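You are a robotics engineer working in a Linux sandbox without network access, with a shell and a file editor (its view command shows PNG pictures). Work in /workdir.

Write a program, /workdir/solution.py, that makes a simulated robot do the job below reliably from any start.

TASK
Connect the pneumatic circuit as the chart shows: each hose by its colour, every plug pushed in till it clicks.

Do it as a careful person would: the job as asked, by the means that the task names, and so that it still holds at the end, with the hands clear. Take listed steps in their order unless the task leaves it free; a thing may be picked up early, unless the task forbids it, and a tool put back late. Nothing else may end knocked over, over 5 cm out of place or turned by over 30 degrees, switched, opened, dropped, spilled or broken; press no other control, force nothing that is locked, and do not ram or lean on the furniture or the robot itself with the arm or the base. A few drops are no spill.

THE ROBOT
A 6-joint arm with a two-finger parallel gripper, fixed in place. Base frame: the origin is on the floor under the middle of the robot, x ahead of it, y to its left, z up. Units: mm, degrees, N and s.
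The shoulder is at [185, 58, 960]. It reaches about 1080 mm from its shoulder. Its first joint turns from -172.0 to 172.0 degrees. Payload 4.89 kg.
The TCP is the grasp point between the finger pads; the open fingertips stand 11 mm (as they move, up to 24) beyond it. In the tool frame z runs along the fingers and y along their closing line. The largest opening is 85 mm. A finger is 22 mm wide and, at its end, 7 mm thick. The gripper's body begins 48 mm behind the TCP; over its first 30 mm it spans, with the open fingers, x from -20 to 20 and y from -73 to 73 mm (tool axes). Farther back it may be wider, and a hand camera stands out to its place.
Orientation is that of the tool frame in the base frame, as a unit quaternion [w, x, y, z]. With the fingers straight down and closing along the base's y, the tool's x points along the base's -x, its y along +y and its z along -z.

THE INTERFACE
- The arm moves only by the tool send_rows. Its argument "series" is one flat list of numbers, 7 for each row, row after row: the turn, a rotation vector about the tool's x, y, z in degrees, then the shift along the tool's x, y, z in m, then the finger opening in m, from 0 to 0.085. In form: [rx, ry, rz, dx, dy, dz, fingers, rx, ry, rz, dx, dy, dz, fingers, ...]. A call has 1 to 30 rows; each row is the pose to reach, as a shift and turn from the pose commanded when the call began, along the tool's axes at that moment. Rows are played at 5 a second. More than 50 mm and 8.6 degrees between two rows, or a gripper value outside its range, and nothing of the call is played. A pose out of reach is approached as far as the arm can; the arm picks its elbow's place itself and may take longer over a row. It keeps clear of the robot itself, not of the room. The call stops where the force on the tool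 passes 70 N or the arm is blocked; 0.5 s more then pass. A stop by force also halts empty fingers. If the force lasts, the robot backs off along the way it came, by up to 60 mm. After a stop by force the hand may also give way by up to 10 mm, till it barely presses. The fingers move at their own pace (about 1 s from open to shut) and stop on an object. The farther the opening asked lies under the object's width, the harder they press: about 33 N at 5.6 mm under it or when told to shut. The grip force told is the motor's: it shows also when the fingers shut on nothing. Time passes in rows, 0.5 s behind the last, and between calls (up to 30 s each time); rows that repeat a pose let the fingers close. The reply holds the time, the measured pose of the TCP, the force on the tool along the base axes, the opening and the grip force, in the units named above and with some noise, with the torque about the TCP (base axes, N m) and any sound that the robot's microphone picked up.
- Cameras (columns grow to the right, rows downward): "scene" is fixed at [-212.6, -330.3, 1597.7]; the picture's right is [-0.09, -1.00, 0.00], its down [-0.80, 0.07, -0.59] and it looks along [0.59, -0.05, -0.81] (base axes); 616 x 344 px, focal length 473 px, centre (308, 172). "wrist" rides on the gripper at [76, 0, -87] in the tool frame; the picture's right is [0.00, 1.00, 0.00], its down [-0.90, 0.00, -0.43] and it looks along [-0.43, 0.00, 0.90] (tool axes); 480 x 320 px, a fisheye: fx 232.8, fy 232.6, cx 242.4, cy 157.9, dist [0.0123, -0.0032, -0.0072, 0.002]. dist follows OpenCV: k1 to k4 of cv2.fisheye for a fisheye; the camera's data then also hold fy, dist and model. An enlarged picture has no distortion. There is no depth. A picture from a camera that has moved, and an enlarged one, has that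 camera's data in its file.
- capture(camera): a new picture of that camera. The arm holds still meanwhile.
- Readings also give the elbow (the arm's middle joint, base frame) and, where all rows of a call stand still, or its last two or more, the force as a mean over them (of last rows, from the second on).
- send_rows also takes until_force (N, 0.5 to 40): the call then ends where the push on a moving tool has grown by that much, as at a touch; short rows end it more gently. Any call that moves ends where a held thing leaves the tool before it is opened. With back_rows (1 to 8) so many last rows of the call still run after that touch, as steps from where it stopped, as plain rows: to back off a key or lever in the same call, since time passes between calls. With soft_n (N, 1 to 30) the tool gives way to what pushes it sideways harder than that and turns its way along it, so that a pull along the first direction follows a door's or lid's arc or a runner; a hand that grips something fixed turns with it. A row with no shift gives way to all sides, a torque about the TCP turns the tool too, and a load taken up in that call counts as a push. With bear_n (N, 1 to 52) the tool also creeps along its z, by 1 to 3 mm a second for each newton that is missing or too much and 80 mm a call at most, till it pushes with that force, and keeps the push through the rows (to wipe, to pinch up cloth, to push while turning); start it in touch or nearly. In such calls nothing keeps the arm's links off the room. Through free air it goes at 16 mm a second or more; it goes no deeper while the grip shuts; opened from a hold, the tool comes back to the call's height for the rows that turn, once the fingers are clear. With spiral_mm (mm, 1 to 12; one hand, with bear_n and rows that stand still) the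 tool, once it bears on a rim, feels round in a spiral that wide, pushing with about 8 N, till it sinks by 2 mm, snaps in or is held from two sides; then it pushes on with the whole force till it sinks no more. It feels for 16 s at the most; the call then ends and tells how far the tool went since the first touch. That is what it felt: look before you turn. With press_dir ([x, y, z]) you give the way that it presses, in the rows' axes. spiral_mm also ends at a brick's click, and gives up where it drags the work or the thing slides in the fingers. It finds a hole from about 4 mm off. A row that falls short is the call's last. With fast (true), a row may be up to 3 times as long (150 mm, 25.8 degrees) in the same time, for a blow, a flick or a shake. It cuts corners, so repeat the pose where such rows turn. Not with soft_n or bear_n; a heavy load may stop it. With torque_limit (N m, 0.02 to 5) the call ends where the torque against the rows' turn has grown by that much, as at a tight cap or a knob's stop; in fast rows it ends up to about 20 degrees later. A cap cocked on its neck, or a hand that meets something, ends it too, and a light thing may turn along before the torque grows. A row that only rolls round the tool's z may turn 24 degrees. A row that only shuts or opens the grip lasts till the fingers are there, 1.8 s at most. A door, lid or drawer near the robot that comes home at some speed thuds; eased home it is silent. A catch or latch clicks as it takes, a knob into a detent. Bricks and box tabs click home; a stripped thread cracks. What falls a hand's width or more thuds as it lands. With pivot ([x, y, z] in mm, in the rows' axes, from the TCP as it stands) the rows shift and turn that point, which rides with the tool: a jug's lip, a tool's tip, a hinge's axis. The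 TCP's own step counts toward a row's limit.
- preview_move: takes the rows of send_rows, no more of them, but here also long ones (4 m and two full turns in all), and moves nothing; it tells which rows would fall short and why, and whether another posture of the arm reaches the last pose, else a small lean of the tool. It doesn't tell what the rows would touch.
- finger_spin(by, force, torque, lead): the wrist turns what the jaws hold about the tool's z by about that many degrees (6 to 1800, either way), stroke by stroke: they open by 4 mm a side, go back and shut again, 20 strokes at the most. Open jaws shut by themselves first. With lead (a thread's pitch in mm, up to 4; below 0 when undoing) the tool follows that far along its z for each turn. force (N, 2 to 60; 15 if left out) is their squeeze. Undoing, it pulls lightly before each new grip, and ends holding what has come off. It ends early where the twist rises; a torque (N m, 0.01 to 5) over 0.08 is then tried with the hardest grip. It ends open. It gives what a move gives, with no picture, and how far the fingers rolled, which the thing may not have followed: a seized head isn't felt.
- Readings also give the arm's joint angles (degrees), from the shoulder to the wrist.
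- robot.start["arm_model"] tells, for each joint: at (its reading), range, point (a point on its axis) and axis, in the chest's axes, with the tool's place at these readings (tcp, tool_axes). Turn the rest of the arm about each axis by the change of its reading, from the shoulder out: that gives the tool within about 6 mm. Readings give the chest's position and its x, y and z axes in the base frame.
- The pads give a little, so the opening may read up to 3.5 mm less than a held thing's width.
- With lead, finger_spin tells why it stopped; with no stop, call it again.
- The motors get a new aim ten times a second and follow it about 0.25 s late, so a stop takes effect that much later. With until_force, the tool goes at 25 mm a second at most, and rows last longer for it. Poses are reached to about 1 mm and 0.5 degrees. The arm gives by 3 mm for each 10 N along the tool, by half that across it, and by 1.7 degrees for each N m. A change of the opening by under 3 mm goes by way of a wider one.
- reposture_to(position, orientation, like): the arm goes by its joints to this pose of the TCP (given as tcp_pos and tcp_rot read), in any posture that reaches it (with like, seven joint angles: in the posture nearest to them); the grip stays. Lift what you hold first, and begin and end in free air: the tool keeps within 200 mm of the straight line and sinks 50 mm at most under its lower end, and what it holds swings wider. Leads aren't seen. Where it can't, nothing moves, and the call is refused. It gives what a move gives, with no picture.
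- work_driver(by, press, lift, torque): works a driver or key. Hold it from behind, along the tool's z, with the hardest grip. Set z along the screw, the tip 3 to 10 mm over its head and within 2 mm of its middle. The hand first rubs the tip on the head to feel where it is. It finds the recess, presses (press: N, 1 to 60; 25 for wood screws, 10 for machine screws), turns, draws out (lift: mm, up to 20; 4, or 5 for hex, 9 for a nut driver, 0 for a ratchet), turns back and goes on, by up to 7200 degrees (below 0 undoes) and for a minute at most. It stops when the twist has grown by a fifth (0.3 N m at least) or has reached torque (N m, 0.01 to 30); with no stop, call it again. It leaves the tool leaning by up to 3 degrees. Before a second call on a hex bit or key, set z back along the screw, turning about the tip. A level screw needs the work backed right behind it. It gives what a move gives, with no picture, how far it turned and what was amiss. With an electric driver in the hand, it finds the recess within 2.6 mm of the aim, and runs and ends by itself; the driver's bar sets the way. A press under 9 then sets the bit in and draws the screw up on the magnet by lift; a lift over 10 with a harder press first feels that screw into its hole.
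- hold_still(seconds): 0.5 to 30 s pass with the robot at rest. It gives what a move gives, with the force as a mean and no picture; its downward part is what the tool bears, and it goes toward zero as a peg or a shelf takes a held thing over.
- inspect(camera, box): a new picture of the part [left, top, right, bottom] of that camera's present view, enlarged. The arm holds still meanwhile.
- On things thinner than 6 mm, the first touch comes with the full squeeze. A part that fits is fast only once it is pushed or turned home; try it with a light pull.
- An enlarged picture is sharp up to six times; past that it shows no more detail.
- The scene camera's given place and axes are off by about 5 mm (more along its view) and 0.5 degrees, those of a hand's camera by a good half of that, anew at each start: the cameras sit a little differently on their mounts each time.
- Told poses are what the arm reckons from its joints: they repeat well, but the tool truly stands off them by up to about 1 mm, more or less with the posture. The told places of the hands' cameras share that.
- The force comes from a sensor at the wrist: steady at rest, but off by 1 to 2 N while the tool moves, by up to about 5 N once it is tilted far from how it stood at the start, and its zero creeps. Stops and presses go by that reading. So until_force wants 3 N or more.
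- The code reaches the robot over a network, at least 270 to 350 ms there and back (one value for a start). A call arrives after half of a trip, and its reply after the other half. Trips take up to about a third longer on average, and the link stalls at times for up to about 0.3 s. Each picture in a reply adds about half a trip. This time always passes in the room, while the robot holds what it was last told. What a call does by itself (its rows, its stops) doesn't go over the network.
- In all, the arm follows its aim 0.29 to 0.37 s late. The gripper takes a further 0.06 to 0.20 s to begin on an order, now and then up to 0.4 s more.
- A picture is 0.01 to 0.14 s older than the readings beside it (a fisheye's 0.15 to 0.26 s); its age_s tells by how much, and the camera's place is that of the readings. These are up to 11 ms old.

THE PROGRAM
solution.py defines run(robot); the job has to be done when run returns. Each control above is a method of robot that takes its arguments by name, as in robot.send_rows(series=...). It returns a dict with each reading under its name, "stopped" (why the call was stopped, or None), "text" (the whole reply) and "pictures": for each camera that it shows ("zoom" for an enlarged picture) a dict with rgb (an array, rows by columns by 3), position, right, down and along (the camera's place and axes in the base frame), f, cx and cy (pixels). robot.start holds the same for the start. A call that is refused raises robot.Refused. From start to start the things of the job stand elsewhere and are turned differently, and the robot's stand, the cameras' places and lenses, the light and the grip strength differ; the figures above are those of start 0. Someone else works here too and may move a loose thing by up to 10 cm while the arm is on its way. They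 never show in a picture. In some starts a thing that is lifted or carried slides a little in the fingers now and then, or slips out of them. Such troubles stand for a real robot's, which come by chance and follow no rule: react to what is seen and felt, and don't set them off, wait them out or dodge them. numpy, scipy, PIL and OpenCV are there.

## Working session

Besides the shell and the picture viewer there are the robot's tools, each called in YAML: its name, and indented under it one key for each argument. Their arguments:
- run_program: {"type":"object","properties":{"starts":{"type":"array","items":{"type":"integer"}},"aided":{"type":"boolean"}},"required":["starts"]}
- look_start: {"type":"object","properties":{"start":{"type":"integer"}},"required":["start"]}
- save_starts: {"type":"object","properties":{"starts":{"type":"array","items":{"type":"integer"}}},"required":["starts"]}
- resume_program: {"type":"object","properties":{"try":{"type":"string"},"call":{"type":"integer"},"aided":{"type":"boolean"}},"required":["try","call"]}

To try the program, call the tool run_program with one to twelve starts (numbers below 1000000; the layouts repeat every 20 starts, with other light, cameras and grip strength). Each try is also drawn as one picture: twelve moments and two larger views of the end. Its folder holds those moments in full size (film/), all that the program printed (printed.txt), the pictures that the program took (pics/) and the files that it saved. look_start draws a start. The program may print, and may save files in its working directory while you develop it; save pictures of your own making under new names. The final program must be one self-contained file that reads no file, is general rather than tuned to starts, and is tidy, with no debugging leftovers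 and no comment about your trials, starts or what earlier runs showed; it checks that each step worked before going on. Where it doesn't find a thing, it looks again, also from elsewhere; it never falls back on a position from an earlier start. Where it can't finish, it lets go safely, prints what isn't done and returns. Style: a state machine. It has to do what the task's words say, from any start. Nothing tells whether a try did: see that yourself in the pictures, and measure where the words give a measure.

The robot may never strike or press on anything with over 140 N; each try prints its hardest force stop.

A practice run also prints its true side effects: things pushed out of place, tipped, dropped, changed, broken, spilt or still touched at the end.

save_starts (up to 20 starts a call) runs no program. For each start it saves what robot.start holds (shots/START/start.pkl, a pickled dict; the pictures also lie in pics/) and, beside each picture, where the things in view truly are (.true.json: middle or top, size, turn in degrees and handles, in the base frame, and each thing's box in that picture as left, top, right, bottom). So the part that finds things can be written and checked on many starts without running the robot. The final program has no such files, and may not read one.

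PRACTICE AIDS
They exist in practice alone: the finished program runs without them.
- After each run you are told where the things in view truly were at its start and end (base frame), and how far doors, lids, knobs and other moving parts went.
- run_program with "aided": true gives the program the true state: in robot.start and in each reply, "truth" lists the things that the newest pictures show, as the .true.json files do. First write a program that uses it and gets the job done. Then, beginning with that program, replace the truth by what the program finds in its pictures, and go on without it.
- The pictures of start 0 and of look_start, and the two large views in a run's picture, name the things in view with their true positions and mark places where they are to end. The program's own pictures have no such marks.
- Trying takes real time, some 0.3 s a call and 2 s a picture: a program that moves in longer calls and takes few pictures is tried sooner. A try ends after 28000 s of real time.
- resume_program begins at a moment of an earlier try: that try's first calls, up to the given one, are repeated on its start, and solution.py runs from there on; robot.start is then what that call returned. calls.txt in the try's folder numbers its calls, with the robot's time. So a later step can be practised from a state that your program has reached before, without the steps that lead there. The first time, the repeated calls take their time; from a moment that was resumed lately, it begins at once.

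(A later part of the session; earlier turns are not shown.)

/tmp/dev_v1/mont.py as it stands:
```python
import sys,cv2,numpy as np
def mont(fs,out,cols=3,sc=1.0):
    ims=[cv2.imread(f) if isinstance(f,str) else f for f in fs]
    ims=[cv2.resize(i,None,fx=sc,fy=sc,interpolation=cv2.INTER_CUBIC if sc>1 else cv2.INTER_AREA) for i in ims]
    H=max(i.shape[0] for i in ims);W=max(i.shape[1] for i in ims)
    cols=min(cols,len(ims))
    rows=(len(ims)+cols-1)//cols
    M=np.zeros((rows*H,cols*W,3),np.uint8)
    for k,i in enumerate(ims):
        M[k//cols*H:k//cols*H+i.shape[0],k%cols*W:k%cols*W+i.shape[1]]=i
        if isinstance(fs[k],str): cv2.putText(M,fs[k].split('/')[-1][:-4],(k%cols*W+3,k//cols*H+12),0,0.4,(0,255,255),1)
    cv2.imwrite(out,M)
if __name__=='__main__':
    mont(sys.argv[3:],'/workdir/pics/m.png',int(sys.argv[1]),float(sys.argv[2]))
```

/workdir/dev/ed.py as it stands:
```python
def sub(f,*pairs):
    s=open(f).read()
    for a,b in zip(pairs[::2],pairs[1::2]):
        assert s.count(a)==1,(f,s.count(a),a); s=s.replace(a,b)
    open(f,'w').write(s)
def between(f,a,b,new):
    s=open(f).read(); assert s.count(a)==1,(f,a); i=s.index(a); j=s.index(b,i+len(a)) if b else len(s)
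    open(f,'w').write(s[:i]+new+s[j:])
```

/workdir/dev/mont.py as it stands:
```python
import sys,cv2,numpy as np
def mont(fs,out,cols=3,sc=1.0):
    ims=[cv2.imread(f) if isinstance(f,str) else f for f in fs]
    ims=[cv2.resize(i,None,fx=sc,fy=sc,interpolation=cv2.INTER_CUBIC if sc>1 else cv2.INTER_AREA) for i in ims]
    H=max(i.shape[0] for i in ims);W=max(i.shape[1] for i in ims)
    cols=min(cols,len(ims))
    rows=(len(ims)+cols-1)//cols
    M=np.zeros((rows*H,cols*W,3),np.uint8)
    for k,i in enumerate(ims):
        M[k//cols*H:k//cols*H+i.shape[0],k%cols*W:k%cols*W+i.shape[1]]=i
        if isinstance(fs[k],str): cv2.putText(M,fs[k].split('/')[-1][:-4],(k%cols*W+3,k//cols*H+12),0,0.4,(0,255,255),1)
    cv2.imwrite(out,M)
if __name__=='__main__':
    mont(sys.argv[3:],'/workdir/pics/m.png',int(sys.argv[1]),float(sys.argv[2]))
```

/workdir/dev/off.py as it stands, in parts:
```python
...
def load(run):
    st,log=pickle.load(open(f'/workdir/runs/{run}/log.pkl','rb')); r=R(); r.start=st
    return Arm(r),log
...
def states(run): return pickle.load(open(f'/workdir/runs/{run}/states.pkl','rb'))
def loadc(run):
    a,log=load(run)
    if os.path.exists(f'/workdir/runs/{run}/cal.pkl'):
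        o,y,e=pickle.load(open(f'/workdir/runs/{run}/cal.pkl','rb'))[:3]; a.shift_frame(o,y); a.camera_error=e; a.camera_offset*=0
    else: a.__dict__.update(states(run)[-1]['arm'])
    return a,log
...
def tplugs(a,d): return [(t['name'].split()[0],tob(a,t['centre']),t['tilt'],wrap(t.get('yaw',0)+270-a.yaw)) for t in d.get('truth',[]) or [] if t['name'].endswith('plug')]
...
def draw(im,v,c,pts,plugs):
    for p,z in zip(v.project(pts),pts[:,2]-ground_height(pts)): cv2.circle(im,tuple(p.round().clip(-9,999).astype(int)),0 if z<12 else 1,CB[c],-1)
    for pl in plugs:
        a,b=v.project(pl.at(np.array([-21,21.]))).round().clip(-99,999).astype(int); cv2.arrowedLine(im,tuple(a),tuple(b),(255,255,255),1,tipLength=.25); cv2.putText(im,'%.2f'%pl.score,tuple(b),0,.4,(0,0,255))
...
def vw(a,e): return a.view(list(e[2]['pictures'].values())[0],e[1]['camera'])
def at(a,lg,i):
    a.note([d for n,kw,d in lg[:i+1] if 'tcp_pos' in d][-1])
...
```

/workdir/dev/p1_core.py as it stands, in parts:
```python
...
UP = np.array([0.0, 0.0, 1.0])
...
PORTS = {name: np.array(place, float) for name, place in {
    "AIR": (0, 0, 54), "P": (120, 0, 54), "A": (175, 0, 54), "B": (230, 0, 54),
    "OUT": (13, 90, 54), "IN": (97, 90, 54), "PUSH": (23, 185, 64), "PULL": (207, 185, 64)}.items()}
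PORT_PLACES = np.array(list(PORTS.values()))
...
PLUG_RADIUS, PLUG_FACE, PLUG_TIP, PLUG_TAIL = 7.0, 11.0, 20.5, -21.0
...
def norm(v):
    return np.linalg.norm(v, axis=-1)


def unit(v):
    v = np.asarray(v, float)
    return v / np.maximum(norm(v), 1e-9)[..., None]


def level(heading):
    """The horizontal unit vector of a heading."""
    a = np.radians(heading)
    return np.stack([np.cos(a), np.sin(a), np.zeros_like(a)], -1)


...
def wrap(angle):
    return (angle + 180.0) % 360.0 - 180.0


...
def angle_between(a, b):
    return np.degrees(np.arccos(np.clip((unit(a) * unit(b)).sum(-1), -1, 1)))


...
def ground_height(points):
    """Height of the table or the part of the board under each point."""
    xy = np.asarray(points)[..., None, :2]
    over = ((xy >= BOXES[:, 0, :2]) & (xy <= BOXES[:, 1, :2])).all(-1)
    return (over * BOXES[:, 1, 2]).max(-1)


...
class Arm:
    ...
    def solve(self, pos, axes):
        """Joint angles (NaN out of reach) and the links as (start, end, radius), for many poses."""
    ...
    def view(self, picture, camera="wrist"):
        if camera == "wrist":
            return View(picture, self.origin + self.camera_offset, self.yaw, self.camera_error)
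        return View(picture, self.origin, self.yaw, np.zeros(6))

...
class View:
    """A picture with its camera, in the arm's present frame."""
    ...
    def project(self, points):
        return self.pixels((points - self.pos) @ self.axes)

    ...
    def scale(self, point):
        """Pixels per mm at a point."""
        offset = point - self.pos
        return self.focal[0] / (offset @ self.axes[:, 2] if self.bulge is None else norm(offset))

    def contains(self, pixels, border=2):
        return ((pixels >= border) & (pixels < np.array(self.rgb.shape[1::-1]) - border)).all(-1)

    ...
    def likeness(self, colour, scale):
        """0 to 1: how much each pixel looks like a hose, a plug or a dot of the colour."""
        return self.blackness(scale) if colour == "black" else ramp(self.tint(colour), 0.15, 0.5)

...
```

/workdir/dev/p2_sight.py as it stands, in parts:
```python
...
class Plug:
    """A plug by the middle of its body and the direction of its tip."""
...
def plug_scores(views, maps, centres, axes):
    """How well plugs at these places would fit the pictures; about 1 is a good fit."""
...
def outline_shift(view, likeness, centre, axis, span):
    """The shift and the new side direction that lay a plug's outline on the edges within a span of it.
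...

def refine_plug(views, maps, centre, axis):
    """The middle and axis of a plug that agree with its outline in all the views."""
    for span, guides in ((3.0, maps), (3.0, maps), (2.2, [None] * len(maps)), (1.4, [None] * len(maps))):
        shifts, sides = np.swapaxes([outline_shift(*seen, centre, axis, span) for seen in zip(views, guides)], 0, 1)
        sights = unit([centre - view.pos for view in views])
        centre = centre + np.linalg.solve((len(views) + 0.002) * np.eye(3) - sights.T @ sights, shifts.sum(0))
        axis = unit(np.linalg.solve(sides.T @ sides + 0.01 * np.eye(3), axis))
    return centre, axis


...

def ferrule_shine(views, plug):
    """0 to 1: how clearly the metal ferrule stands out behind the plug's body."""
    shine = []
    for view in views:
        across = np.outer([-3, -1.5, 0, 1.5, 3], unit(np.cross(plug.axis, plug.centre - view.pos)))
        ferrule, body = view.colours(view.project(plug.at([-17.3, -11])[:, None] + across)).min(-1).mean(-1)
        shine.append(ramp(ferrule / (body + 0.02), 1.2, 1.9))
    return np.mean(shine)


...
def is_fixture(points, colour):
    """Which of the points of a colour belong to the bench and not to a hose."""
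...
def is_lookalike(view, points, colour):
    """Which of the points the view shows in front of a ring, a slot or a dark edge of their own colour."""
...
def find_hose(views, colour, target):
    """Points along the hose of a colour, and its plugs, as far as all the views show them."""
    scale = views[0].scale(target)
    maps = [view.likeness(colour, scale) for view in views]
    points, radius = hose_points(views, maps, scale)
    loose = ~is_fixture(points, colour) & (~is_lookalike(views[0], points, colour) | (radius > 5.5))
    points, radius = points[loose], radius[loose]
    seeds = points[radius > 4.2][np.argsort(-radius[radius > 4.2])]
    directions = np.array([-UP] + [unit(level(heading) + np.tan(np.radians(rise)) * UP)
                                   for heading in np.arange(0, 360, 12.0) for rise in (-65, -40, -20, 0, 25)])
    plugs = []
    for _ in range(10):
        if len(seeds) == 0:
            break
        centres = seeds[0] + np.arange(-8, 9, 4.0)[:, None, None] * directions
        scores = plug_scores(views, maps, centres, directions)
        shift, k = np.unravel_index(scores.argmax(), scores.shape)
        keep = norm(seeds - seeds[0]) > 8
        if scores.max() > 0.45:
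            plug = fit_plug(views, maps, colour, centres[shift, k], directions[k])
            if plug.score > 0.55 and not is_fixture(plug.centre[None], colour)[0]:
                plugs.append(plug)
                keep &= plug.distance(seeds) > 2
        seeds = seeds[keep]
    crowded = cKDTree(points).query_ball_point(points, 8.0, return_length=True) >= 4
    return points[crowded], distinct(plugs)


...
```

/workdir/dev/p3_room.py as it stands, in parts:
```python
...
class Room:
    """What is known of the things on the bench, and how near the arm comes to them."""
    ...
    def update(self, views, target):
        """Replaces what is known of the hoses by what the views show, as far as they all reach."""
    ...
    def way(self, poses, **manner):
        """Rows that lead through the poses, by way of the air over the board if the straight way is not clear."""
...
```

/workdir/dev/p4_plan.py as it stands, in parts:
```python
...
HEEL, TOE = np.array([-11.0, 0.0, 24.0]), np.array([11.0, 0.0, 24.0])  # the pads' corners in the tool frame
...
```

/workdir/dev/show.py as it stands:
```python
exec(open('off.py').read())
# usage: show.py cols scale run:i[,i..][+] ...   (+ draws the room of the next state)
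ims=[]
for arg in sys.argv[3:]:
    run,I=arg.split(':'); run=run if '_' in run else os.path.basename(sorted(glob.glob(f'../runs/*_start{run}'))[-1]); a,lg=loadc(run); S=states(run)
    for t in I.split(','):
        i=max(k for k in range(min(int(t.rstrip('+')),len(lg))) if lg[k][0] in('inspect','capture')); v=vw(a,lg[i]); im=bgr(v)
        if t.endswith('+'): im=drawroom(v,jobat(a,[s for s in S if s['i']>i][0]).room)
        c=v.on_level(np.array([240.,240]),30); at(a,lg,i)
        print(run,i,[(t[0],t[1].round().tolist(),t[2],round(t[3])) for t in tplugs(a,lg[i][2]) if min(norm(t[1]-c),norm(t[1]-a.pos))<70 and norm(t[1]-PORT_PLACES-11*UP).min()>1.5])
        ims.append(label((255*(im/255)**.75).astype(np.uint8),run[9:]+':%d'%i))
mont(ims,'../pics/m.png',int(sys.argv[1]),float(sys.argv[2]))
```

View /workdir/pics/m.png

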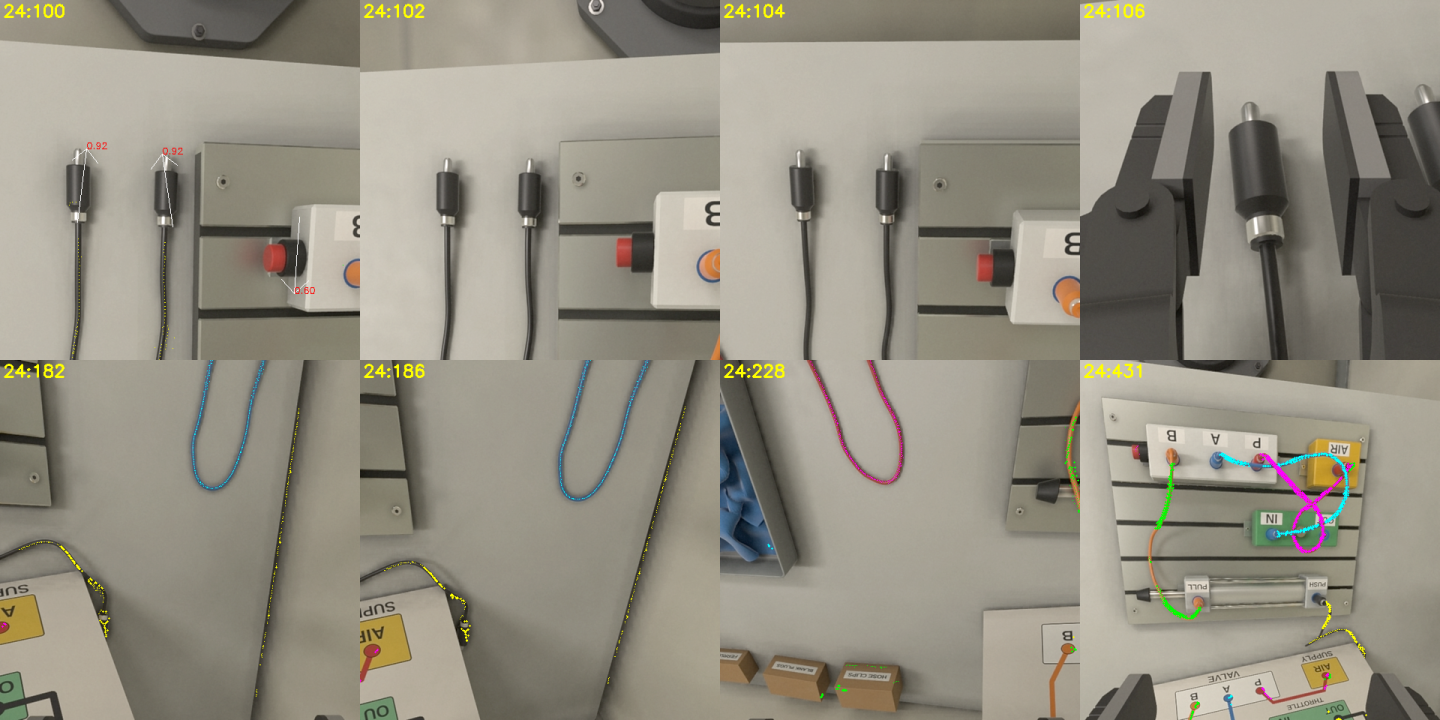

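```bash
cd /workdir/dev; grep -n -B22 -A14 'press_home' ../runs/016_start25/log.txt | cut -c1-170 | head -48; echo; grep -B12 -A8 'press_home' ../runs/016_start3/log.txt | cut -c1-170 | head -30; grep -c press_home ../runs/016*/log.txt
```

```text
57-182   leg [-91.4  57.1 609.7] [ 1.5  0.5 -0.6] 14.00
58-183   leg [424.3 -57.  608.7] [ 1.3  0.8 -0.3] 14.00
59-184   leg [159.4 -10.  130.9] [ 1.8  0.4 -0.1] 14.00
60-186    held 0.66 [ 1.  -0.   0.3] 0.00 ring [ 0.  -0.2]
61-190    probe (0, 0) 3.23 4.63
62-191   push 7.67 7.66 False
63-192   push 6.77 10.38 False
64-193   push 2.67 8.78 True
65-194   push 2.37 12.40 True
66-195   push 1.67 19.62 True
67-210 PLAN t=423 blue [426.7 -35.3   7. ] hd -29 rise 0 sc 1.30 slant 45 jaws 25 gcost 0.0 -> IN h -120 cost 1.6
68-212    pregrasp 1.30 [ 1.3 -0.7  0. ] 0.16
69-215    closed 14.00 24.70 [ 0.3 -0.8  2.3] [-0.5  0.7  0.5]
70-216   leg [411.7 -26.9 135.4] [-0.2 -0.9  0.5] 14.00
71-218   leg [ 87.   73.6 131.6] [ 2.3  1.4 -0.7] 14.00
72-222    held 0.70 [ 0.6 -0.  -0.7] 0.00 ring [ 0.  -0.4]
73-224    probe (0, 0) 2.71 4.92
74-225   push 7.89 6.79 False
75-226   push 6.89 9.84 False
76-227   push 5.39 13.07 False
77-228   push 2.19 13.26 False
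78-229   push 2.09 18.19 False
79:230 !! press_home
80-233    neck 8.40 [ 2.4  1.1 -1. ]
81-234   push 10.95 4.92 False
82-235   push 10.55 11.08 False
83-236   push 10.25 15.07 False
84-237   push 9.05 18.66 False
85-238   push 7.45 21.32 False
86-239   push 6.75 25.23 False
87-240 !! setback the blue plug did not click into IN
88-248 !! search
89-302 !! setback the blue hose offers no hold
90-309 !! search
91-363 !! setback the blue hose offers no hold
92-376 PLAN t=693 red [436.6  50.7   7. ] hd -84 rise 0 sc 1.30 slant 45 jaws 25 gcost 0.0 -> AIR h -75 cost 0.3 spot [-200.  135.] 150
93-378    pregrasp 1.30 [0.6 0.1 0. ] 0.12

310    pregrasp 1.29 [0.4 0.4 0. ] 0.07
313    closed 14.00 21.20 [-0.2 -1.2  1.1] [-0.1 -0.5 -0.3]
314   leg [-156.8  151.5  136.1] [-0.  -1.1  0.7] 14.00
316   leg [119.6 -19.2 130.9] [-1.4 -1.6  0.4] 14.00
320    held 0.60 [ 3.5  0.2 -0.9] 0.00 ring [0. 0.]
323    held 0.67 [-0.   0.2  0.1] 0.00 ring [0. 0.]
327    probe (0, 0) 2.47 5.24
328   push 8.03 7.92 False
329   push 7.13 10.71 False
330   push 5.33 14.47 False
331   push 3.33 15.92 False
332   push 2.93 21.66 False
333 !! press_home
336    neck 8.00 [-1.6 -1.3 -0.6]
337   push 12.82 4.47 False
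338   push 12.62 11.98 False
339   push 11.02 14.49 False
340   push 9.22 15.78 True
../runs/016_start20/log.txt:0
../runs/016_start21/log.txt:0
../runs/016_start22/log.txt:0
../runs/016_start24/log.txt:0
../runs/016_start25/log.txt:1
../runs/016_start26/log.txt:0
../runs/016_start27/log.txt:0
../runs/016_start28/log.txt:0
../runs/016_start3/log.txt:1
../runs/016_start30/log.txt:0
../runs/016_start31/log.txt:0
../runs/016_start34/log.txt:0
```

```bash
cd /workdir/dev; python3 - <<'E'
exec(open('off.py').read())
for run,lo,hi,h,port in (('016_start25',221,242,-120,'IN'),('016_start3',325,343,-60,'P')):
    a,lg=loadc(run); S=states(run); h=[s for s in S if s['i']<=lo+3][-1]['job']['plan']['heading']
    F=np.array([level(h),level(h+90),UP])
    for i in range(lo,hi):
        if lg[i][0]!='send_rows': continue
        at(a,lg,i); d=lg[i][2]
        print(i+1,F@(a.pos+a.axes@TOE-PORTS[port]),F@(a.pos+a.axes@HEEL-PORTS[port]),'F',F@a.force,'op',d['opening'],d['grip_force'],d.get('heard',''))
    for k in range(hi,hi+30):
        t=[x for x in tplugs(a,lg[k][2]) if norm(x[1]-PORTS[port])<30]
        if t: print(k,F@(t[0][1]-PORTS[port]),t[0][2],wrap(t[0][3]-h)); break
E
```

```text
223 [ 8.9 -0.7 16.4] [-6.7 -0.8 31.9] F [-2.4  1.2 -0.4] op 14.0 24.8 
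224 [ 8.5 -0.8 10.6] [-6.9 -0.8 26.2] F [-1.9  2.2  4.5] op 14.0 24.7 
225 [ 8.8 -0.6  9.2] [-6.7 -0.6 24.8] F [-2.   2.4  6.4] op 14.0 24.5 
226 [ 8.9 -0.8  8.2] [-6.5 -0.8 23.9] F [-1.8  3.   9.4] op 14.0 24.3 
227 [ 8.5 -0.8  6.7] [-6.9 -0.7 22.4] F [ 0.1  2.8 12.7] op 14.0 24.8 
228 [ 8.9 -0.5  3.5] [-6.5 -0.5 19.2] F [-0.5  3.2 12.9] op 13.7 24.1 
229 [ 8.8 -0.5  3.4] [-6.5 -0.4 19.2] F [ 1.2  3.9 17.8] op 13.7 25.0 
230 [ 8.8 -0.4  3.5] [-6.7 -0.4 19.1] F [-2.7  2.2  4.8] op 13.7 24.9 
231 [ 9.  -0.4  5.2] [-6.5 -0.3 20.8] F [-2.3  1.4 -0.6] op 19.6 0.1 
232 [-0.7 -0.5 28.5] [-16.3  -0.5  44. ] F [-2.2  1.4 -1.1] op 19.6 0.1 
233 [-0.7 -0.4 28.4] [-16.3  -0.4  43.9] F [-2.2  1.5 -1. ] op 8.4 25.4 
234 [-0.6 -0.4 28.4] [-16.2  -0.4  43.9] F [-2.   1.7  3.8] op 8.4 24.9 
235 [-0.6 -0.4 28. ] [-16.1  -0.4  43.6] F [-2.   2.1  9.9] op 8.4 24.9 
236 [-0.4 -0.3 27.8] [-15.9  -0.3  43.5] F [-1.7  2.6 13.9] op 8.4 24.7 
237 [ 0.1 -1.  26.6] [-15.3  -0.9  42.3] F [-0.6  2.7 17.5] op 8.4 25.3 
238 [-0.4 -1.1 25. ] [-15.8  -1.1  40.7] F [ 0.3  2.9 20.2] op 8.4 25.3 
239 [ 0.2 -0.6 24.3] [-15.2  -0.5  40. ] F [ 1.3  3.5 24.1] op 8.4 25.0 
240 [ 0.2 -0.7 24.2] [-15.3  -0.6  39.8] F [-2.3  2.5  8.3] op 8.4 25.4 
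241 [ 0.6 -0.5 24.4] [-15.   -0.5  40. ] F [-2.2  1.2 -0.3] op 24.4 0.1 
242 [ 24.1  -1.1 206.6] [  8.5  -1.2 222.1] F [-2.4  1.1 -1.3] op 24.4 0.1 
242 [ 1.5 -0.5 13.6] 6 42.89712452059075
326 [ 7.6 -0.4 15. ] [-6.1 -0.3 32.3] F [ 1.4 -1.3  0.2] op 14.0 21.9 
327 [ 7.3 -0.3 10. ] [-6.3 -0.3 27.3] F [ 1.4 -0.9  5.4] op 14.0 21.7 
328 [ 7.3 -0.1  8.6] [-6.2 -0.1 25.9] F [ 1.8 -1.1  8.1] op 14.0 22.1 
329 [ 7.1 -0.2  7.7] [-6.3 -0.2 25.1] F [ 1.8 -1.3 10.9] op 14.0 22.1 
330 [ 6.7 -0.2  6. ] [-6.6 -0.2 23.5] F [ 1.1 -1.3 14.7] op 14.0 21.8 
331 [ 6.5 -0.3  4. ] [-6.8 -0.2 21.5] F [ 0.9 -1.5 16.1] op 14.0 22.1 
332 [ 6.5 -0.2  3.6] [-6.7 -0.1 21.2] F [ 1.6 -1.4 21.9] op 14.0 21.9 
333 [ 6.4 -0.1  3.8] [-7.2 -0.1 21.1] F [ 1.1 -1.3  3. ] op 14.0 21.8 
334 [ 6.7 -0.9  3.7] [-6.8 -0.8 21.1] F [ 1.8 -2.3  3.2] op 19.2 1.3 
335 [-0.   0.7 30.4] [-13.6   0.7  47.7] F [ 1.4 -1.6 -0.5] op 18.8 0.1 
336 [-0.1  0.6 30.3] [-13.7   0.6  47.6] F [ 1.3 -1.6 -0.6] op 8.0 21.4 
337 [-0.1  0.5 30.3] [-13.5   0.6  47.7] F [ 1.6 -1.6  4. ] op 8.0 22.2 
338 [-0.1  0.6 30.2] [-13.5   0.6  47.7] F [ 1.3 -1.7 11.5] op 8.0 21.5 
339 [-0.3  0.4 28.7] [-13.7   0.5  46.2] F [ 0.9 -1.7 14. ] op 8.0 22.0 
340 [-0.7  0.6 26.9] [-14.    0.6  44.5] F [ 0.5 -1.5 15.3] op 8.0 21.9 snap
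341 [-0.2  0.9 27. ] [-13.6   1.   44.4] F [ 0.3 -2.9  5.5] op 8.0 21.8 
342 [ 0.1  0.6 28.3] [-13.3   0.7  45.7] F [ 1.4 -1.4  0.2] op 23.6 0.1 
343 [ 25.9   0.7 209.3] [ 12.2   0.8 226.6] F [ 1.1 -1.8 -0.1] op 23.6 0.1 
343 [-1.1  0.2 14.4] 4 153.84209544710382
```

```bash
cd /workdir/dev; grep -v -e push -e ' leg' -e probe -e pregrasp -e closed -e held ../runs/016_start30/log.txt | cut -c1-170 | head -40
```

```text
12 calibrate 5 [ 436.6 -300.1  740. ] -134.88 [ 0.4 -0.9  1.5  0.1 -0.2  0.1]
14 chart [ 48.1 316.9   0.    4.8] 4
32 PLAN t=51 orange [-138.2   -0.3    7. ] hd -93 rise 0 sc 1.30 slant 45 jaws 25 gcost 0.0 -> B h -150 cost 0.7 spot [460. -15.] 0
69 PLAN t=130 orange [470.1 -10.5   7. ] hd -16 rise 0 sc 1.30 slant 45 jaws 25 gcost 0.0 -> PULL h -150 cost 1.1
99 chart [ 47.1 317.7   0.    4.7] True
105 PLAN t=208 black [352.7  44.7   7. ] hd -91 rise 0 sc 1.25 slant 45 jaws 25 gcost 0.0 -> OUT h -75 cost 0.3 spot [-200.  195.] 150
142 PLAN t=286 black [-178.2  205.     7. ] hd 169 rise 0 sc 1.24 slant 45 jaws 25 gcost 0.0 -> PUSH h -75 cost 0.8
166 !! heard pop
167 !! heard thud
172 !! empty again PUSH
174 chart [ 48.  316.9   0.    4.8] True
180 PLAN t=363 black [158.8  91.1  27. ] hd 106 rise 0 sc 0.93 slant 45 jaws 19 gcost 5.5 -> PUSH h 150 cost 5.5
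210 chart [ 48.2 317.5   0.    5. ] True
216 PLAN t=440 blue [-249.6  -61.3    7. ] hd -109 rise 0 sc 1.30 slant 45 jaws 25 gcost 0.0 -> A h -150 cost 0.7 spot [430. -15.] 0
248 PLAN t=510 blue [423.5 -13.6   7. ] hd -24 rise 0 sc 1.30 slant 45 jaws 25 gcost 0.3 -> IN h -105 cost 1.8
280 chart [ 47.8 317.3   0.    4.9] True
286 PLAN t=586 red [437.3  85.2   7. ] hd -97 rise 0 sc 1.29 slant 45 jaws 25 gcost 0.0 -> AIR h -30 cost 0.6 spot [-200.  135.] 150
316 !! search
346 !! setback no red plug lies where it was expected
353 !! search
395 !! setback the red hose offers no hold
402 !! search
426 !! setback no red plug lies where it was expected
434 !! search
476 !! setback the red hose offers no hold
483 !! search
501 !! setback no red plug lies where it was expected
508 !! search
560 !! pinch [-62.  350.3  85.5] [-77.2 175.1  64.4] 6.47 2.70
561 !! setback there is no clear place for the hose
575 PLAN t=1039 red [-74.3 220.2  11.4] hd 111 rise -29 sc 0.89 slant 38 jaws 19 gcost 7.0 -> P h -120 cost 9.0
577 !! setback the red plug is no longer where it was
```

```bash
cd /workdir/dev; python3 show.py 4 0.75 016_start30:205+,275+,312+,316+,342+,346+,571+,577; python3 - <<'E'
exec(open('off.py').read())
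a,lg=loadc('016_start30')
for k in range(290,317):
    t=[(x[1].round(),x[2],round(x[3])) for x in tplugs(a,lg[k][2]) if x[0]=='red']
    at(a,lg,k)
    if t: print(k,a.pos,t)
E
```

```text
016_start30 203 []
016_start30 273 []
016_start30 311 []
016_start30 315 []
016_start30 341 [('red', [-71.0, 194.0, 19.0], 26, 49)]
016_start30 345 [('red', [-71.0, 194.0, 19.0], 26, 49)]
016_start30 570 [('red', [-73.0, 220.0, 12.0], 60, 23)]
016_start30 576 [('red', [-72.0, 229.0, 11.0], 62, 81)]
290 [439.2 102.4  25.8] [(array([438.,  84.,   7.]), 90, -97), (array([491.,  78.,   7.]), 90, -98)]
291 [439.2 102.2 135.4] [(array([438.,  84., 116.]), 90, -97), (array([496.,  76.,   7.]), 90, -92)]
292 [461.3 145.4 464.4] [(array([445., 154., 448.]), 3, -35), (array([414., 154., 160.]), 8, 133)]
293 [-202.4  136.8  462.5] [(array([-218.,  146.,  446.]), 3, -38), (array([-58., 146., 187.]), 34, 123)]
294 [ 15.5  -8.8 130.3] [(array([ -0.,   0., 113.]), 3, -38), (array([-71., 187.,  31.]), 20, 58)]
295 [ 15.4  -8.9 102.5] [(array([-0.,  0., 85.]), 2, -38), (array([-71., 194.,  19.]), 26, 49)]
296 [ 16.3 -10.  102.5] [(array([ 0., -0., 85.]), 3, -38), (array([-71., 194.,  19.]), 26, 49)]
297 [ 16.6  -8.9 101.3] [(array([ 1.,  0., 84.]), 3, -38), (array([-71., 194.,  19.]), 26, 49)]
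298 [ 16.6  -8.9 101.3] [(array([ 1.,  0., 84.]), 3, -38), (array([-71., 194.,  19.]), 26, 49)]
299 [15.8 -9.1 95.6] [(array([-0.,  0., 78.]), 3, -38), (array([-71., 194.,  19.]), 26, 49)]
300 [15.9 -8.  94.7] [(array([-0.,  2., 77.]), 3, -38), (array([-71., 194.,  19.]), 26, 49)]
301 [16.7 -8.2 94.4] [(array([ 1.,  2., 77.]), 3, -38), (array([-71., 194.,  19.]), 26, 49)]
302 [16.9 -8.5 88.1] [(array([ 0.,  1., 71.]), 3, -38), (array([-71., 194.,  19.]), 26, 49)]
303 [17.  -8.6 87.1] [(array([ 0.,  1., 70.]), 3, -38), (array([-71., 194.,  19.]), 26, 49)]
304 [17.1 -8.4 84.4] [(array([ 1.,  0., 67.]), 3, -38), (array([-71., 194.,  19.]), 26, 49)]
305 [17.3 -8.7 82.7] [(array([ 1.,  0., 66.]), 3, -38), (array([-71., 194.,  19.]), 26, 49)]
306 [17.4 -8.8 82.6] [(array([ 1.,  0., 65.]), 2, -39), (array([-71., 194.,  19.]), 26, 49)]
307 [17.4 -8.8 82.7] [(array([ 1.,  0., 65.]), 2, -39), (array([-71., 194.,  19.]), 26, 49)]
308 [17.6 -8.6 81.2] [(array([ 1.,  0., 65.]), 2, -39), (array([-71., 194.,  19.]), 26, 49)]
309 [ 38.9 -21.8 289.8] [(array([ 1.,  0., 65.]), 2, -39), (array([-71., 194.,  19.]), 26, 49)]
310 [-131.1  206.2  292.2] [(array([ 1.,  0., 65.]), 2, -39), (array([-71., 194.,  19.]), 26, 49)]
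311 [-131.1  206.2  292.2] [(array([ 1.,  0., 65.]), 2, -39), (array([-71., 194.,  19.]), 26, 49)]
312 [-229.5  232.1  284.4] [(array([ 1.,  0., 65.]), 2, -39), (array([-71., 194.,  19.]), 26, 49)]
313 [-229.5  232.1  284.4] [(array([ 1.,  0., 65.]), 2, -39), (array([-71., 194.,  19.]), 26, 49)]
314 [-203.5  130.4  306.8] [(array([ 1.,  0., 65.]), 2, -39), (array([-71., 194.,  19.]), 26, 49)]
315 [-203.5  130.4  306.8] [(array([ 1.,  0., 65.]), 2, -39), (array([-71., 194.,  19.]), 26, 49)]
316 [-100.3  136.1  321.9] [(array([ 1.,  0., 65.]), 2, -39), (array([-71., 194.,  19.]), 26, 49)]
```

View /workdir/pics/m.png

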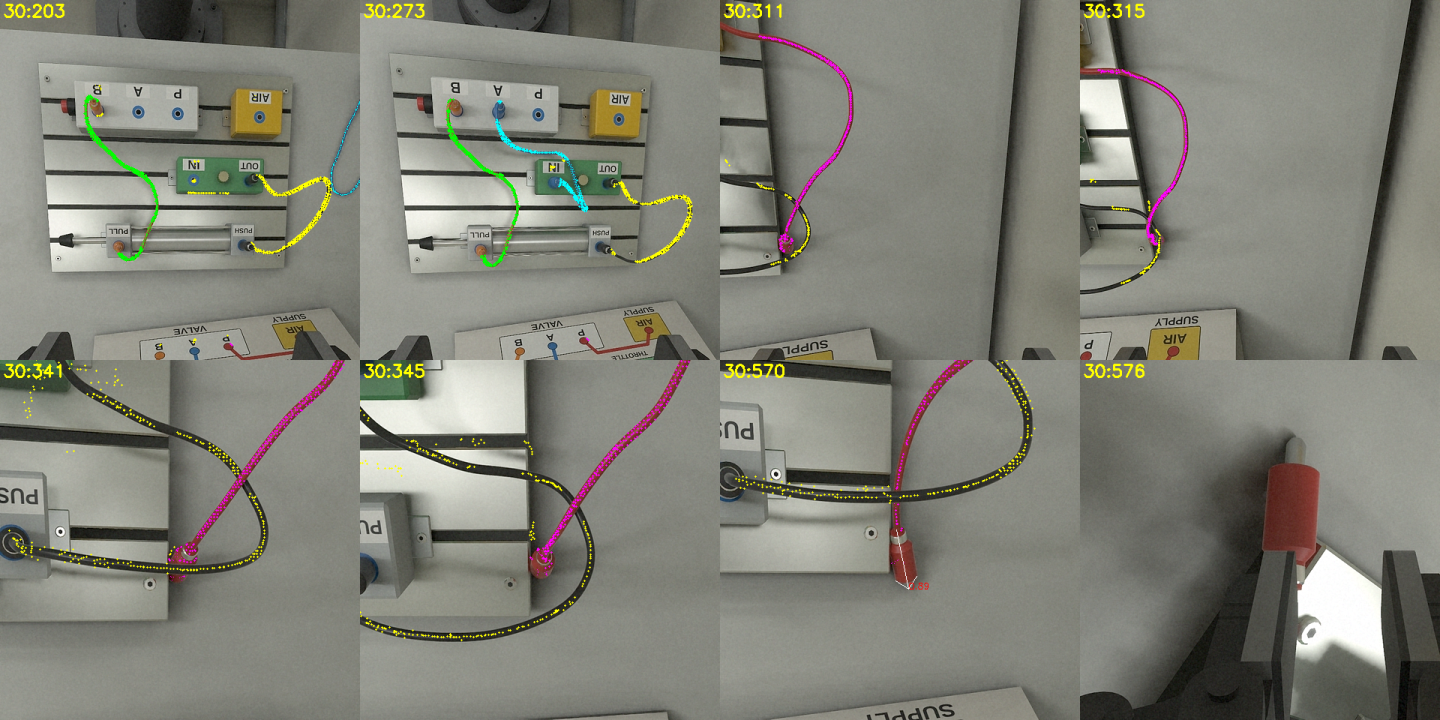

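```bash
cd /workdir/dev; cat t22.py t15.py; nproc
```

```text
exec(open('off.py').read())
ims=[]
for s in (1,5,14):
    a,lg=loadc(f'009_start{s}'); a.camera_offset*=0
    P=[p for p in pics(lg) if p[1]['camera']=='wrist'][-22:]
    chart=read_chart(a.view(P[0][2]))[0]; P=P[1:]
    for g,m in enumerate([(-165,70,0),(125,75,40),(435,70,0)]):
        room=Room(a); room.chart=chart
        vs=[a.view(p[2]) for p in P[3*g:3*g+3]]; room.update(vs,np.array(m,float)); im=bgr(vs[0])
        for c in ('black','blue'): draw(im,vs[0],c,room.hoses[c],[q for q in room.plugs if q.colour==c])
        ims.append(im); print(s,g,{c:(len(p),int((p[:,2]>40).sum())) for c,p in room.hoses.items()})
mont(ims[3:],'../pics/m.png',3,1)
exec(open('off.py').read())
CIR={'orange': ['B', 'PULL'], 'black': ['OUT', 'PUSH'], 'blue': ['A', 'IN'], 'red': ['AIR', 'P']}
np.set_printoptions(precision=0)
for s in (1,5,14):
    a,lg=loadc(f'009_start{s}'); room=Room(a); a.camera_offset*=0
    P=[p for p in pics(lg) if p[1]['camera']=='wrist'][-22:]
    room.chart=read_chart(a.view(P[0][2]))[0]; P=P[1:]
    for g,m in enumerate([(-165,70,0),(125,75,40),(435,70,0)]):
        vs=[a.view(p[2]) for p in P[3*g:3*g+3]]; room.update(vs,np.array(m,float))
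        if g==1: em=sum(looks_empty(vs,p) for p in PORTS)
    print(s,em,{c:(len(p),(p[:,2]>40).sum()) for c,p in room.hoses.items()})
    for q in room.plugs:
        t0=time.time(); p=next(plans_for(room,q,CIR[q.colour]),None)
        print('  ',q.colour,q.centre,'%.0f %.0f %.2f'%(heading_of(q.axis),90-angle_between(q.axis,UP),q.score),'%.1fs'%(time.time()-t0),p and (p.port,p.heading,round(p.cost,1),round(p.grasp.cost,1),p.spot.centre,round(heading_of(p.spot.axis))),len(grasps_for(room,q)))
    q=room.plugs[0]; g=pinch_for(room,q.colour,q.at(-21)); a.pos=at_least(g.pos,170); a.aim=a.pos,g.axes
    print(g.pos,g.cost,putting_down(room,g,None)[0],putting_down(room,g,PORTS['B'])[0])
2
```

```bash
cd /workdir/dev; cat > mk.py <<'E'
exec(open('off.py').read())
out=[]
for run in sum([sorted(glob.glob('../runs/%s_*'%k)) for k in sys.argv[1:]],[]):
    run=run[8:]; a,lg=loadc(run); S=states(run)
    for s,n in zip(S,S[1:]):
        if s['state'] not in('survey','examine','withdraw','put_down','recover','pinch_hose'): continue
        I=[k for k in range(s['i'],n['i']) if lg[k][0]=='inspect']
        for g in range(0,len(I)-2,3):
            vs=[vw(a,lg[k]) for k in I[g:g+3]]; D=np.array([v.axes[:,2] for v in vs]); P=np.array([v.pos for v in vs])
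            M=np.eye(3)-D[:,:,None]*D[:,None]; t=np.linalg.solve(M.sum(0),np.einsum('kij,kj->i',M,P))
            T={}
            for k in I[g:g+3]:
                for x in tplugs(a,lg[k][2]): T[(x[0],*(x[1]//4))]=x
            out.append((run,I[g],s['state'],[{k:x for k,x in v.__dict__.items()} for v in vs],t,list(T.values()),n['room']['seated'],n['room']['chart']))
pickle.dump(out,open('trip.pkl','wb')); print(len(out))
E
python3 mk.py 016; cat > bench.py <<'E'
exec(open('off.py').read())
from multiprocessing import Pool
cv2.setNumThreads(1)
D=pickle.load(open('trip.pkl','rb'))
def mkv(d):
    v=View.__new__(View); v.__dict__.update(d); v.maps={}; return v
def one(k):
    run,i,st,vs,t,T,seated,chart=D[k]; vs=[mkv(v) for v in vs]; room=Room(None); room.chart=chart; room.seated=seated; room.update(vs,t); out=[]; E=[]
    cov=lambda p: all(v.contains(v.project(p),25*v.scale(t)) for v in vs)
    for c,p,tilt,h in T:
        if not cov(p) or norm(p-PORT_PLACES-11*UP).min()<5: continue
        m=[q for q in room.plugs if q.colour==c and norm((q.centre-p)*[1,1,.4])<10]
        if not m: out.append(('MISS',run[9:],i,st,c,p.round().tolist(),tilt)); continue
        q=m[0]; e=q.centre-p; da=angle_between(q.axis,level(h)*np.sin(np.radians(tilt))-UP*np.cos(np.radians(tilt))) if tilt>85 else abs(angle_between(q.axis,-UP)-tilt)
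        if st=='examine':
            E.append((norm(e[:2]),abs(e[2]),da,q.score,c=='black'))
            if norm(e)>3 or da>8: out.append(('OFF',run[9:],i,c,p.round().tolist(),tilt,e.round(1).tolist(),round(da),round(q.score,2)))
    for q in room.plugs:
        if not any(c==q.colour and norm((q.centre-p)*[1,1,.4])<10 for c,p,_,_ in T): out.append(('FALSE',run[9:],i,st,q.colour,q.centre.round().tolist(),round(float(q.score),2)))
    return out,E
t0=time.time()
with Pool(2) as P: Rs=P.map(one,range(len(D)),4)
for o,_ in Rs:
    for l in o: print(*l)
E=np.array(sum([e for _,e in Rs],[]))
for b in(0,1): print(b,(E[:,4]==b).sum(),np.percentile(E[E[:,4]==b,:4],[10,50,90],axis=0).round(2).T.tolist())
print(time.time()-t0)
E
OMP_NUM_THREADS=1 python3 bench.py
```

```text
207
FALSE 20 27 examine black [-78.0, 59.0, 18.0] 0.55
OFF 20 208 blue [430.0, 8.0, 8.0] 90 [0.2, 0.3, -1.1] 180 1.3
OFF 20 282 red [-173.0, 139.0, 8.0] 90 [-0.1, -0.0, -1.1] 179 1.3
OFF 21 135 black [-158.0, 230.0, 8.0] 89 [-2.8, -0.7, -3.4] 159 1.14
OFF 21 213 black [197.0, 60.0, 33.0] 59 [-1.0, -1.8, -4.5] 0 0.65
OFF 21 303 blue [401.0, -6.0, 8.0] 90 [-0.3, -1.5, -0.6] 179 1.3
OFF 21 392 red [-197.0, 129.0, 8.0] 90 [-0.5, -2.2, -0.6] 180 1.3
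OFF 21 425 red [-197.0, 136.0, 9.0] 95 [-1.0, -1.7, -1.6] 13 1.3
OFF 22 100 black [401.0, 62.0, 6.0] 88 [-0.6, 0.3, 6.9] 18 0.94
OFF 22 136 black [-178.0, 11.0, 6.0] 90 [-0.5, -0.1, 0.7] 179 1.02
OFF 22 242 red [402.0, 72.0, 7.0] 94 [-0.0, -0.2, -0.3] 176 1.07
OFF 22 242 red [426.0, 72.0, 6.0] 90 [-0.2, -0.4, 0.7] 180 1.15
OFF 22 261 red [402.0, 71.0, 7.0] 95 [-0.4, -0.0, -0.3] 175 1.24
OFF 22 261 red [426.0, 72.0, 6.0] 90 [-0.5, 0.1, 0.7] 179 1.29
OFF 22 280 red [400.0, 72.0, 7.0] 97 [-0.2, -0.7, -0.3] 173 1.3
OFF 22 280 red [425.0, 73.0, 6.0] 90 [-0.5, -0.9, 0.7] 180 1.3
OFF 22 312 red [412.0, 157.0, 7.0] 86 [-0.4, -0.3, -0.3] 176 1.3
OFF 22 350 red [-201.0, 115.0, 6.0] 90 [-0.6, -0.1, 0.7] 180 1.3
MISS 24 21 survey black [334.0, -46.0, 7.0] 90
OFF 24 100 black [334.0, -46.0, 7.0] 90 [-3.1, 1.6, 2.4] 22 0.92
OFF 24 100 black [386.0, -47.0, 7.0] 90 [-0.9, 1.2, -7.3] 19 1.02
FALSE 24 100 examine black [268.0, -10.0, 56.0] 0.6
MISS 24 137 put_down black [-85.0, 74.0, 7.0] 90
OFF 24 155 black [-130.0, -52.0, 8.0] 94 [0.3, -0.1, -0.6] 175 0.92
MISS 24 182 withdraw black [-107.0, 355.0, 7.0] 90
MISS 24 280 recover black [-107.0, 355.0, 7.0] 90
FALSE 24 280 recover orange [218.0, 357.0, 58.0] 0.61
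OFF 24 322 blue [416.0, -5.0, 7.0] 90 [-0.3, -0.7, 0.4] 180 1.3
OFF 25 67 black [393.0, 2.0, 8.0] 90 [-5.0, -1.1, -7.9] 3 0.86
OFF 25 103 black [393.0, 2.0, 8.0] 90 [-2.1, -1.0, -0.6] 12 0.8
OFF 25 405 red [-170.0, 152.0, 8.0] 90 [-0.8, -0.7, -0.6] 179 1.3
OFF 27 284 red [-195.0, 134.0, 7.0] 90 [-0.7, 0.4, 0.1] 180 1.3
OFF 28 136 black [-163.0, 236.0, 7.0] 90 [-0.5, -0.6, -0.0] 180 1.18
OFF 28 165 black [-180.0, 211.0, 7.0] 90 [-0.3, -0.0, -0.0] 179 1.21
OFF 28 297 red [497.0, 32.0, 9.0] 100 [-0.3, 0.0, -0.6] 141 1.3
OFF 3 225 blue [394.0, 8.0, 8.0] 86 [-0.1, 0.1, -1.4] 174 1.3
OFF 3 303 red [-171.0, 157.0, 7.0] 90 [-0.4, -1.0, -0.4] 180 1.3
OFF 30 137 black [-177.0, 206.0, 7.0] 90 [-1.3, -0.7, 0.0] 179 1.23
OFF 30 175 black [160.0, 91.0, 29.0] 76 [-1.5, 0.0, -2.0] 14 0.93
MISS 30 311 withdraw red [-71.0, 194.0, 19.0] 26
MISS 30 341 examine red [-71.0, 194.0, 19.0] 26
MISS 30 348 recover red [-71.0, 194.0, 19.0] 26
MISS 30 421 examine red [-71.0, 194.0, 19.0] 26
MISS 30 429 recover red [-71.0, 194.0, 19.0] 26
MISS 30 496 examine red [-71.0, 194.0, 19.0] 26
MISS 30 503 recover red [-71.0, 194.0, 19.0] 26
OFF 31 64 orange [415.0, 222.0, 7.0] 90 [-0.0, -0.0, -0.0] 180 1.3
OFF 34 95 black [334.0, -17.0, 8.0] 94 [-0.1, 0.0, -1.3] 176 0.91
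OFF 34 95 black [396.0, -41.0, 7.0] 90 [0.6, 0.2, -0.3] 180 1.2
MISS 34 166 examine black [199.0, 127.0, 28.0] 93
OFF 34 166 black [198.0, 103.0, 28.0] 86 [-0.5, -1.0, -1.3] 173 1.11
OFF 34 206 black [-152.0, 29.0, 8.0] 87 [0.2, 1.3, -2.0] 18 1.14
OFF 34 421 red [-198.0, 131.0, 7.0] 90 [0.5, 0.2, -0.3] 180 1.3
0 132 [[0.27, 0.7, 1.63], [0.03, 0.44, 1.14], [0.1, 0.47, 178.79], [1.21, 1.3, 1.3]]
1 42 [[0.22, 0.83, 2.36], [0.03, 0.56, 3.26], [0.07, 0.87, 178.96], [0.9, 1.12, 1.25]]
60.96884274482727
```

```bash
cd /workdir/dev; cp -r /workdir/dev /workdir/dev_bak016 2>/dev/null; rm -f /workdir/dev_bak016/trip.pkl; python3 - <<'E'
from ed import *
between('p2_sight.py','def refine_plug(','def ferrule_shine','''def refine_plug(views, maps, centre, axis, flat):
    """The plug that agrees with its outline in all the views, either lying flat or free to lie in any way."""
    for span, guides in ((3.0, maps), (3.0, maps), (2.2, [None] * len(maps)), (1.4, [None] * len(maps))):
        shifts, sides = np.swapaxes([outline_shift(*seen, centre, axis, span) for seen in zip(views, guides)], 0, 1)
        sights = unit([centre - view.pos for view in views])
        centre = centre + np.linalg.solve((len(views) + 0.002) * np.eye(3) - sights.T @ sights, shifts.sum(0))
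        axis = unit(np.linalg.solve(sides.T @ sides + 0.01 * np.eye(3), axis))
        if flat:
            sight = sights.sum(0) / sights[:, 2].sum()
            centre = centre + sight * (ground_height(centre) + PLUG_RADIUS - centre[2])
            axis = unit(axis - sight * axis[2])
    plug = Plug(centre, axis)
    plug.score = plug_scores(views, maps, centre, axis) + 0.4 * (ferrule_shine(views, plug) - 1)
    return plug


def fit_plug(views, maps, colour, centre, axis):
    """The plug near a guess; it is taken to lie flat unless the views tell otherwise."""
    flat, free = (refine_plug(views, maps, centre, axis, flat) for flat in (True, False))
    plug = flat if flat.score > free.score - 0.08 else free
    plug.colour = colour
    return plug


''')
sub('bench.py',"        if st=='examine':","        da=min(da,180-da)\n        if st=='examine':")
sub('p2_sight.py',"""            if plug.score > 0.55 and not is_fixture(plug.centre[None], colour)[0]:""",
"""            least = 0.7 if is_lookalike(views[0], plug.centre[None], colour)[0] else 0.55
            if plug.score > least and not is_fixture(plug.centre[None], colour)[0]:""")
E
OMP_NUM_THREADS=1 python3 bench.py
```

```text
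FALSE 20 27 examine black [-78.0, 59.0, 18.0] 0.55
OFF 21 61 orange [387.0, 171.0, 10.0] 79 [0.2, -0.2, -2.6] 11 1.29
OFF 21 213 black [197.0, 60.0, 33.0] 59 [-1.0, -1.8, -4.5] 0 0.65
OFF 21 425 red [-197.0, 136.0, 9.0] 95 [-0.9, -1.7, -1.6] 13 1.3
OFF 22 100 black [401.0, 62.0, 6.0] 88 [-0.6, 0.3, 6.9] 18 0.94
MISS 24 21 survey black [334.0, -46.0, 7.0] 90
OFF 24 100 black [334.0, -46.0, 7.0] 90 [-1.8, -0.2, 0.4] 9 1.01
OFF 24 100 black [386.0, -47.0, 7.0] 90 [-0.9, 1.2, -7.3] 19 1.02
MISS 24 137 put_down black [-85.0, 74.0, 7.0] 90
MISS 24 182 withdraw black [-107.0, 355.0, 7.0] 90
MISS 24 280 recover black [-107.0, 355.0, 7.0] 90
FALSE 24 280 recover orange [218.0, 357.0, 58.0] 0.61
OFF 26 64 orange [367.0, 198.0, 10.0] 82 [1.0, -0.7, -2.8] 8 1.3
OFF 27 143 black [-107.0, 255.0, 9.0] 78 [-0.5, 0.5, -1.9] 12 1.12
OFF 28 297 red [497.0, 32.0, 9.0] 100 [-0.3, 0.1, -2.0] 35 1.3
MISS 30 311 withdraw red [-71.0, 194.0, 19.0] 26
MISS 30 341 examine red [-71.0, 194.0, 19.0] 26
MISS 30 348 recover red [-71.0, 194.0, 19.0] 26
MISS 30 421 examine red [-71.0, 194.0, 19.0] 26
MISS 30 429 recover red [-71.0, 194.0, 19.0] 26
MISS 30 496 examine red [-71.0, 194.0, 19.0] 26
MISS 30 503 recover red [-71.0, 194.0, 19.0] 26
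MISS 34 166 examine black [199.0, 127.0, 28.0] 93
0 132 [[0.26, 0.73, 1.62], [0.03, 0.44, 1.14], [0.09, 0.42, 3.49], [1.21, 1.3, 1.3]]
1 42 [[0.22, 0.87, 1.78], [0.03, 0.51, 1.35], [0.14, 0.65, 7.27], [0.9, 1.11, 1.26]]
66.30263423919678
```

```bash
cd /workdir/dev; cat > bv.py <<'E'
exec(open('bench.py').read().split('t0=time')[0])
ims=[]
for arg in sys.argv[1:]:
    r,i,c,x,y,z=arg.split(','); p=np.array([x,y,z],float)
    run,i,st,vs,t,T,seated,chart=[d for d in D if d[0][9:]==r and d[1]==int(i)][0]; vs=[mkv(v) for v in vs]
    pts,pl=find_hose(vs,c,t)
    for v in vs:
        im=bgr(v); m=cv2.cvtColor((255*v.likeness(c,vs[0].scale(t))).astype(np.uint8),cv2.COLOR_GRAY2BGR); draw(m,v,c,pts[:0],pl)
        w=int(70*v.scale(p))
        for q in (im,m): ims.append(cv2.resize(cv2.getRectSubPix(q,(w,w),tuple(map(float,v.project(p)))),(240,240),interpolation=cv2.INTER_CUBIC))
mont(ims,'../pics/m.png',6,1)
E
python3 bv.py 24,100,black,386,-47,7 22,100,black,401,62,6 24,137,black,-85,74,7 28,297,red,497,32,9
```

```text
(no output)
```

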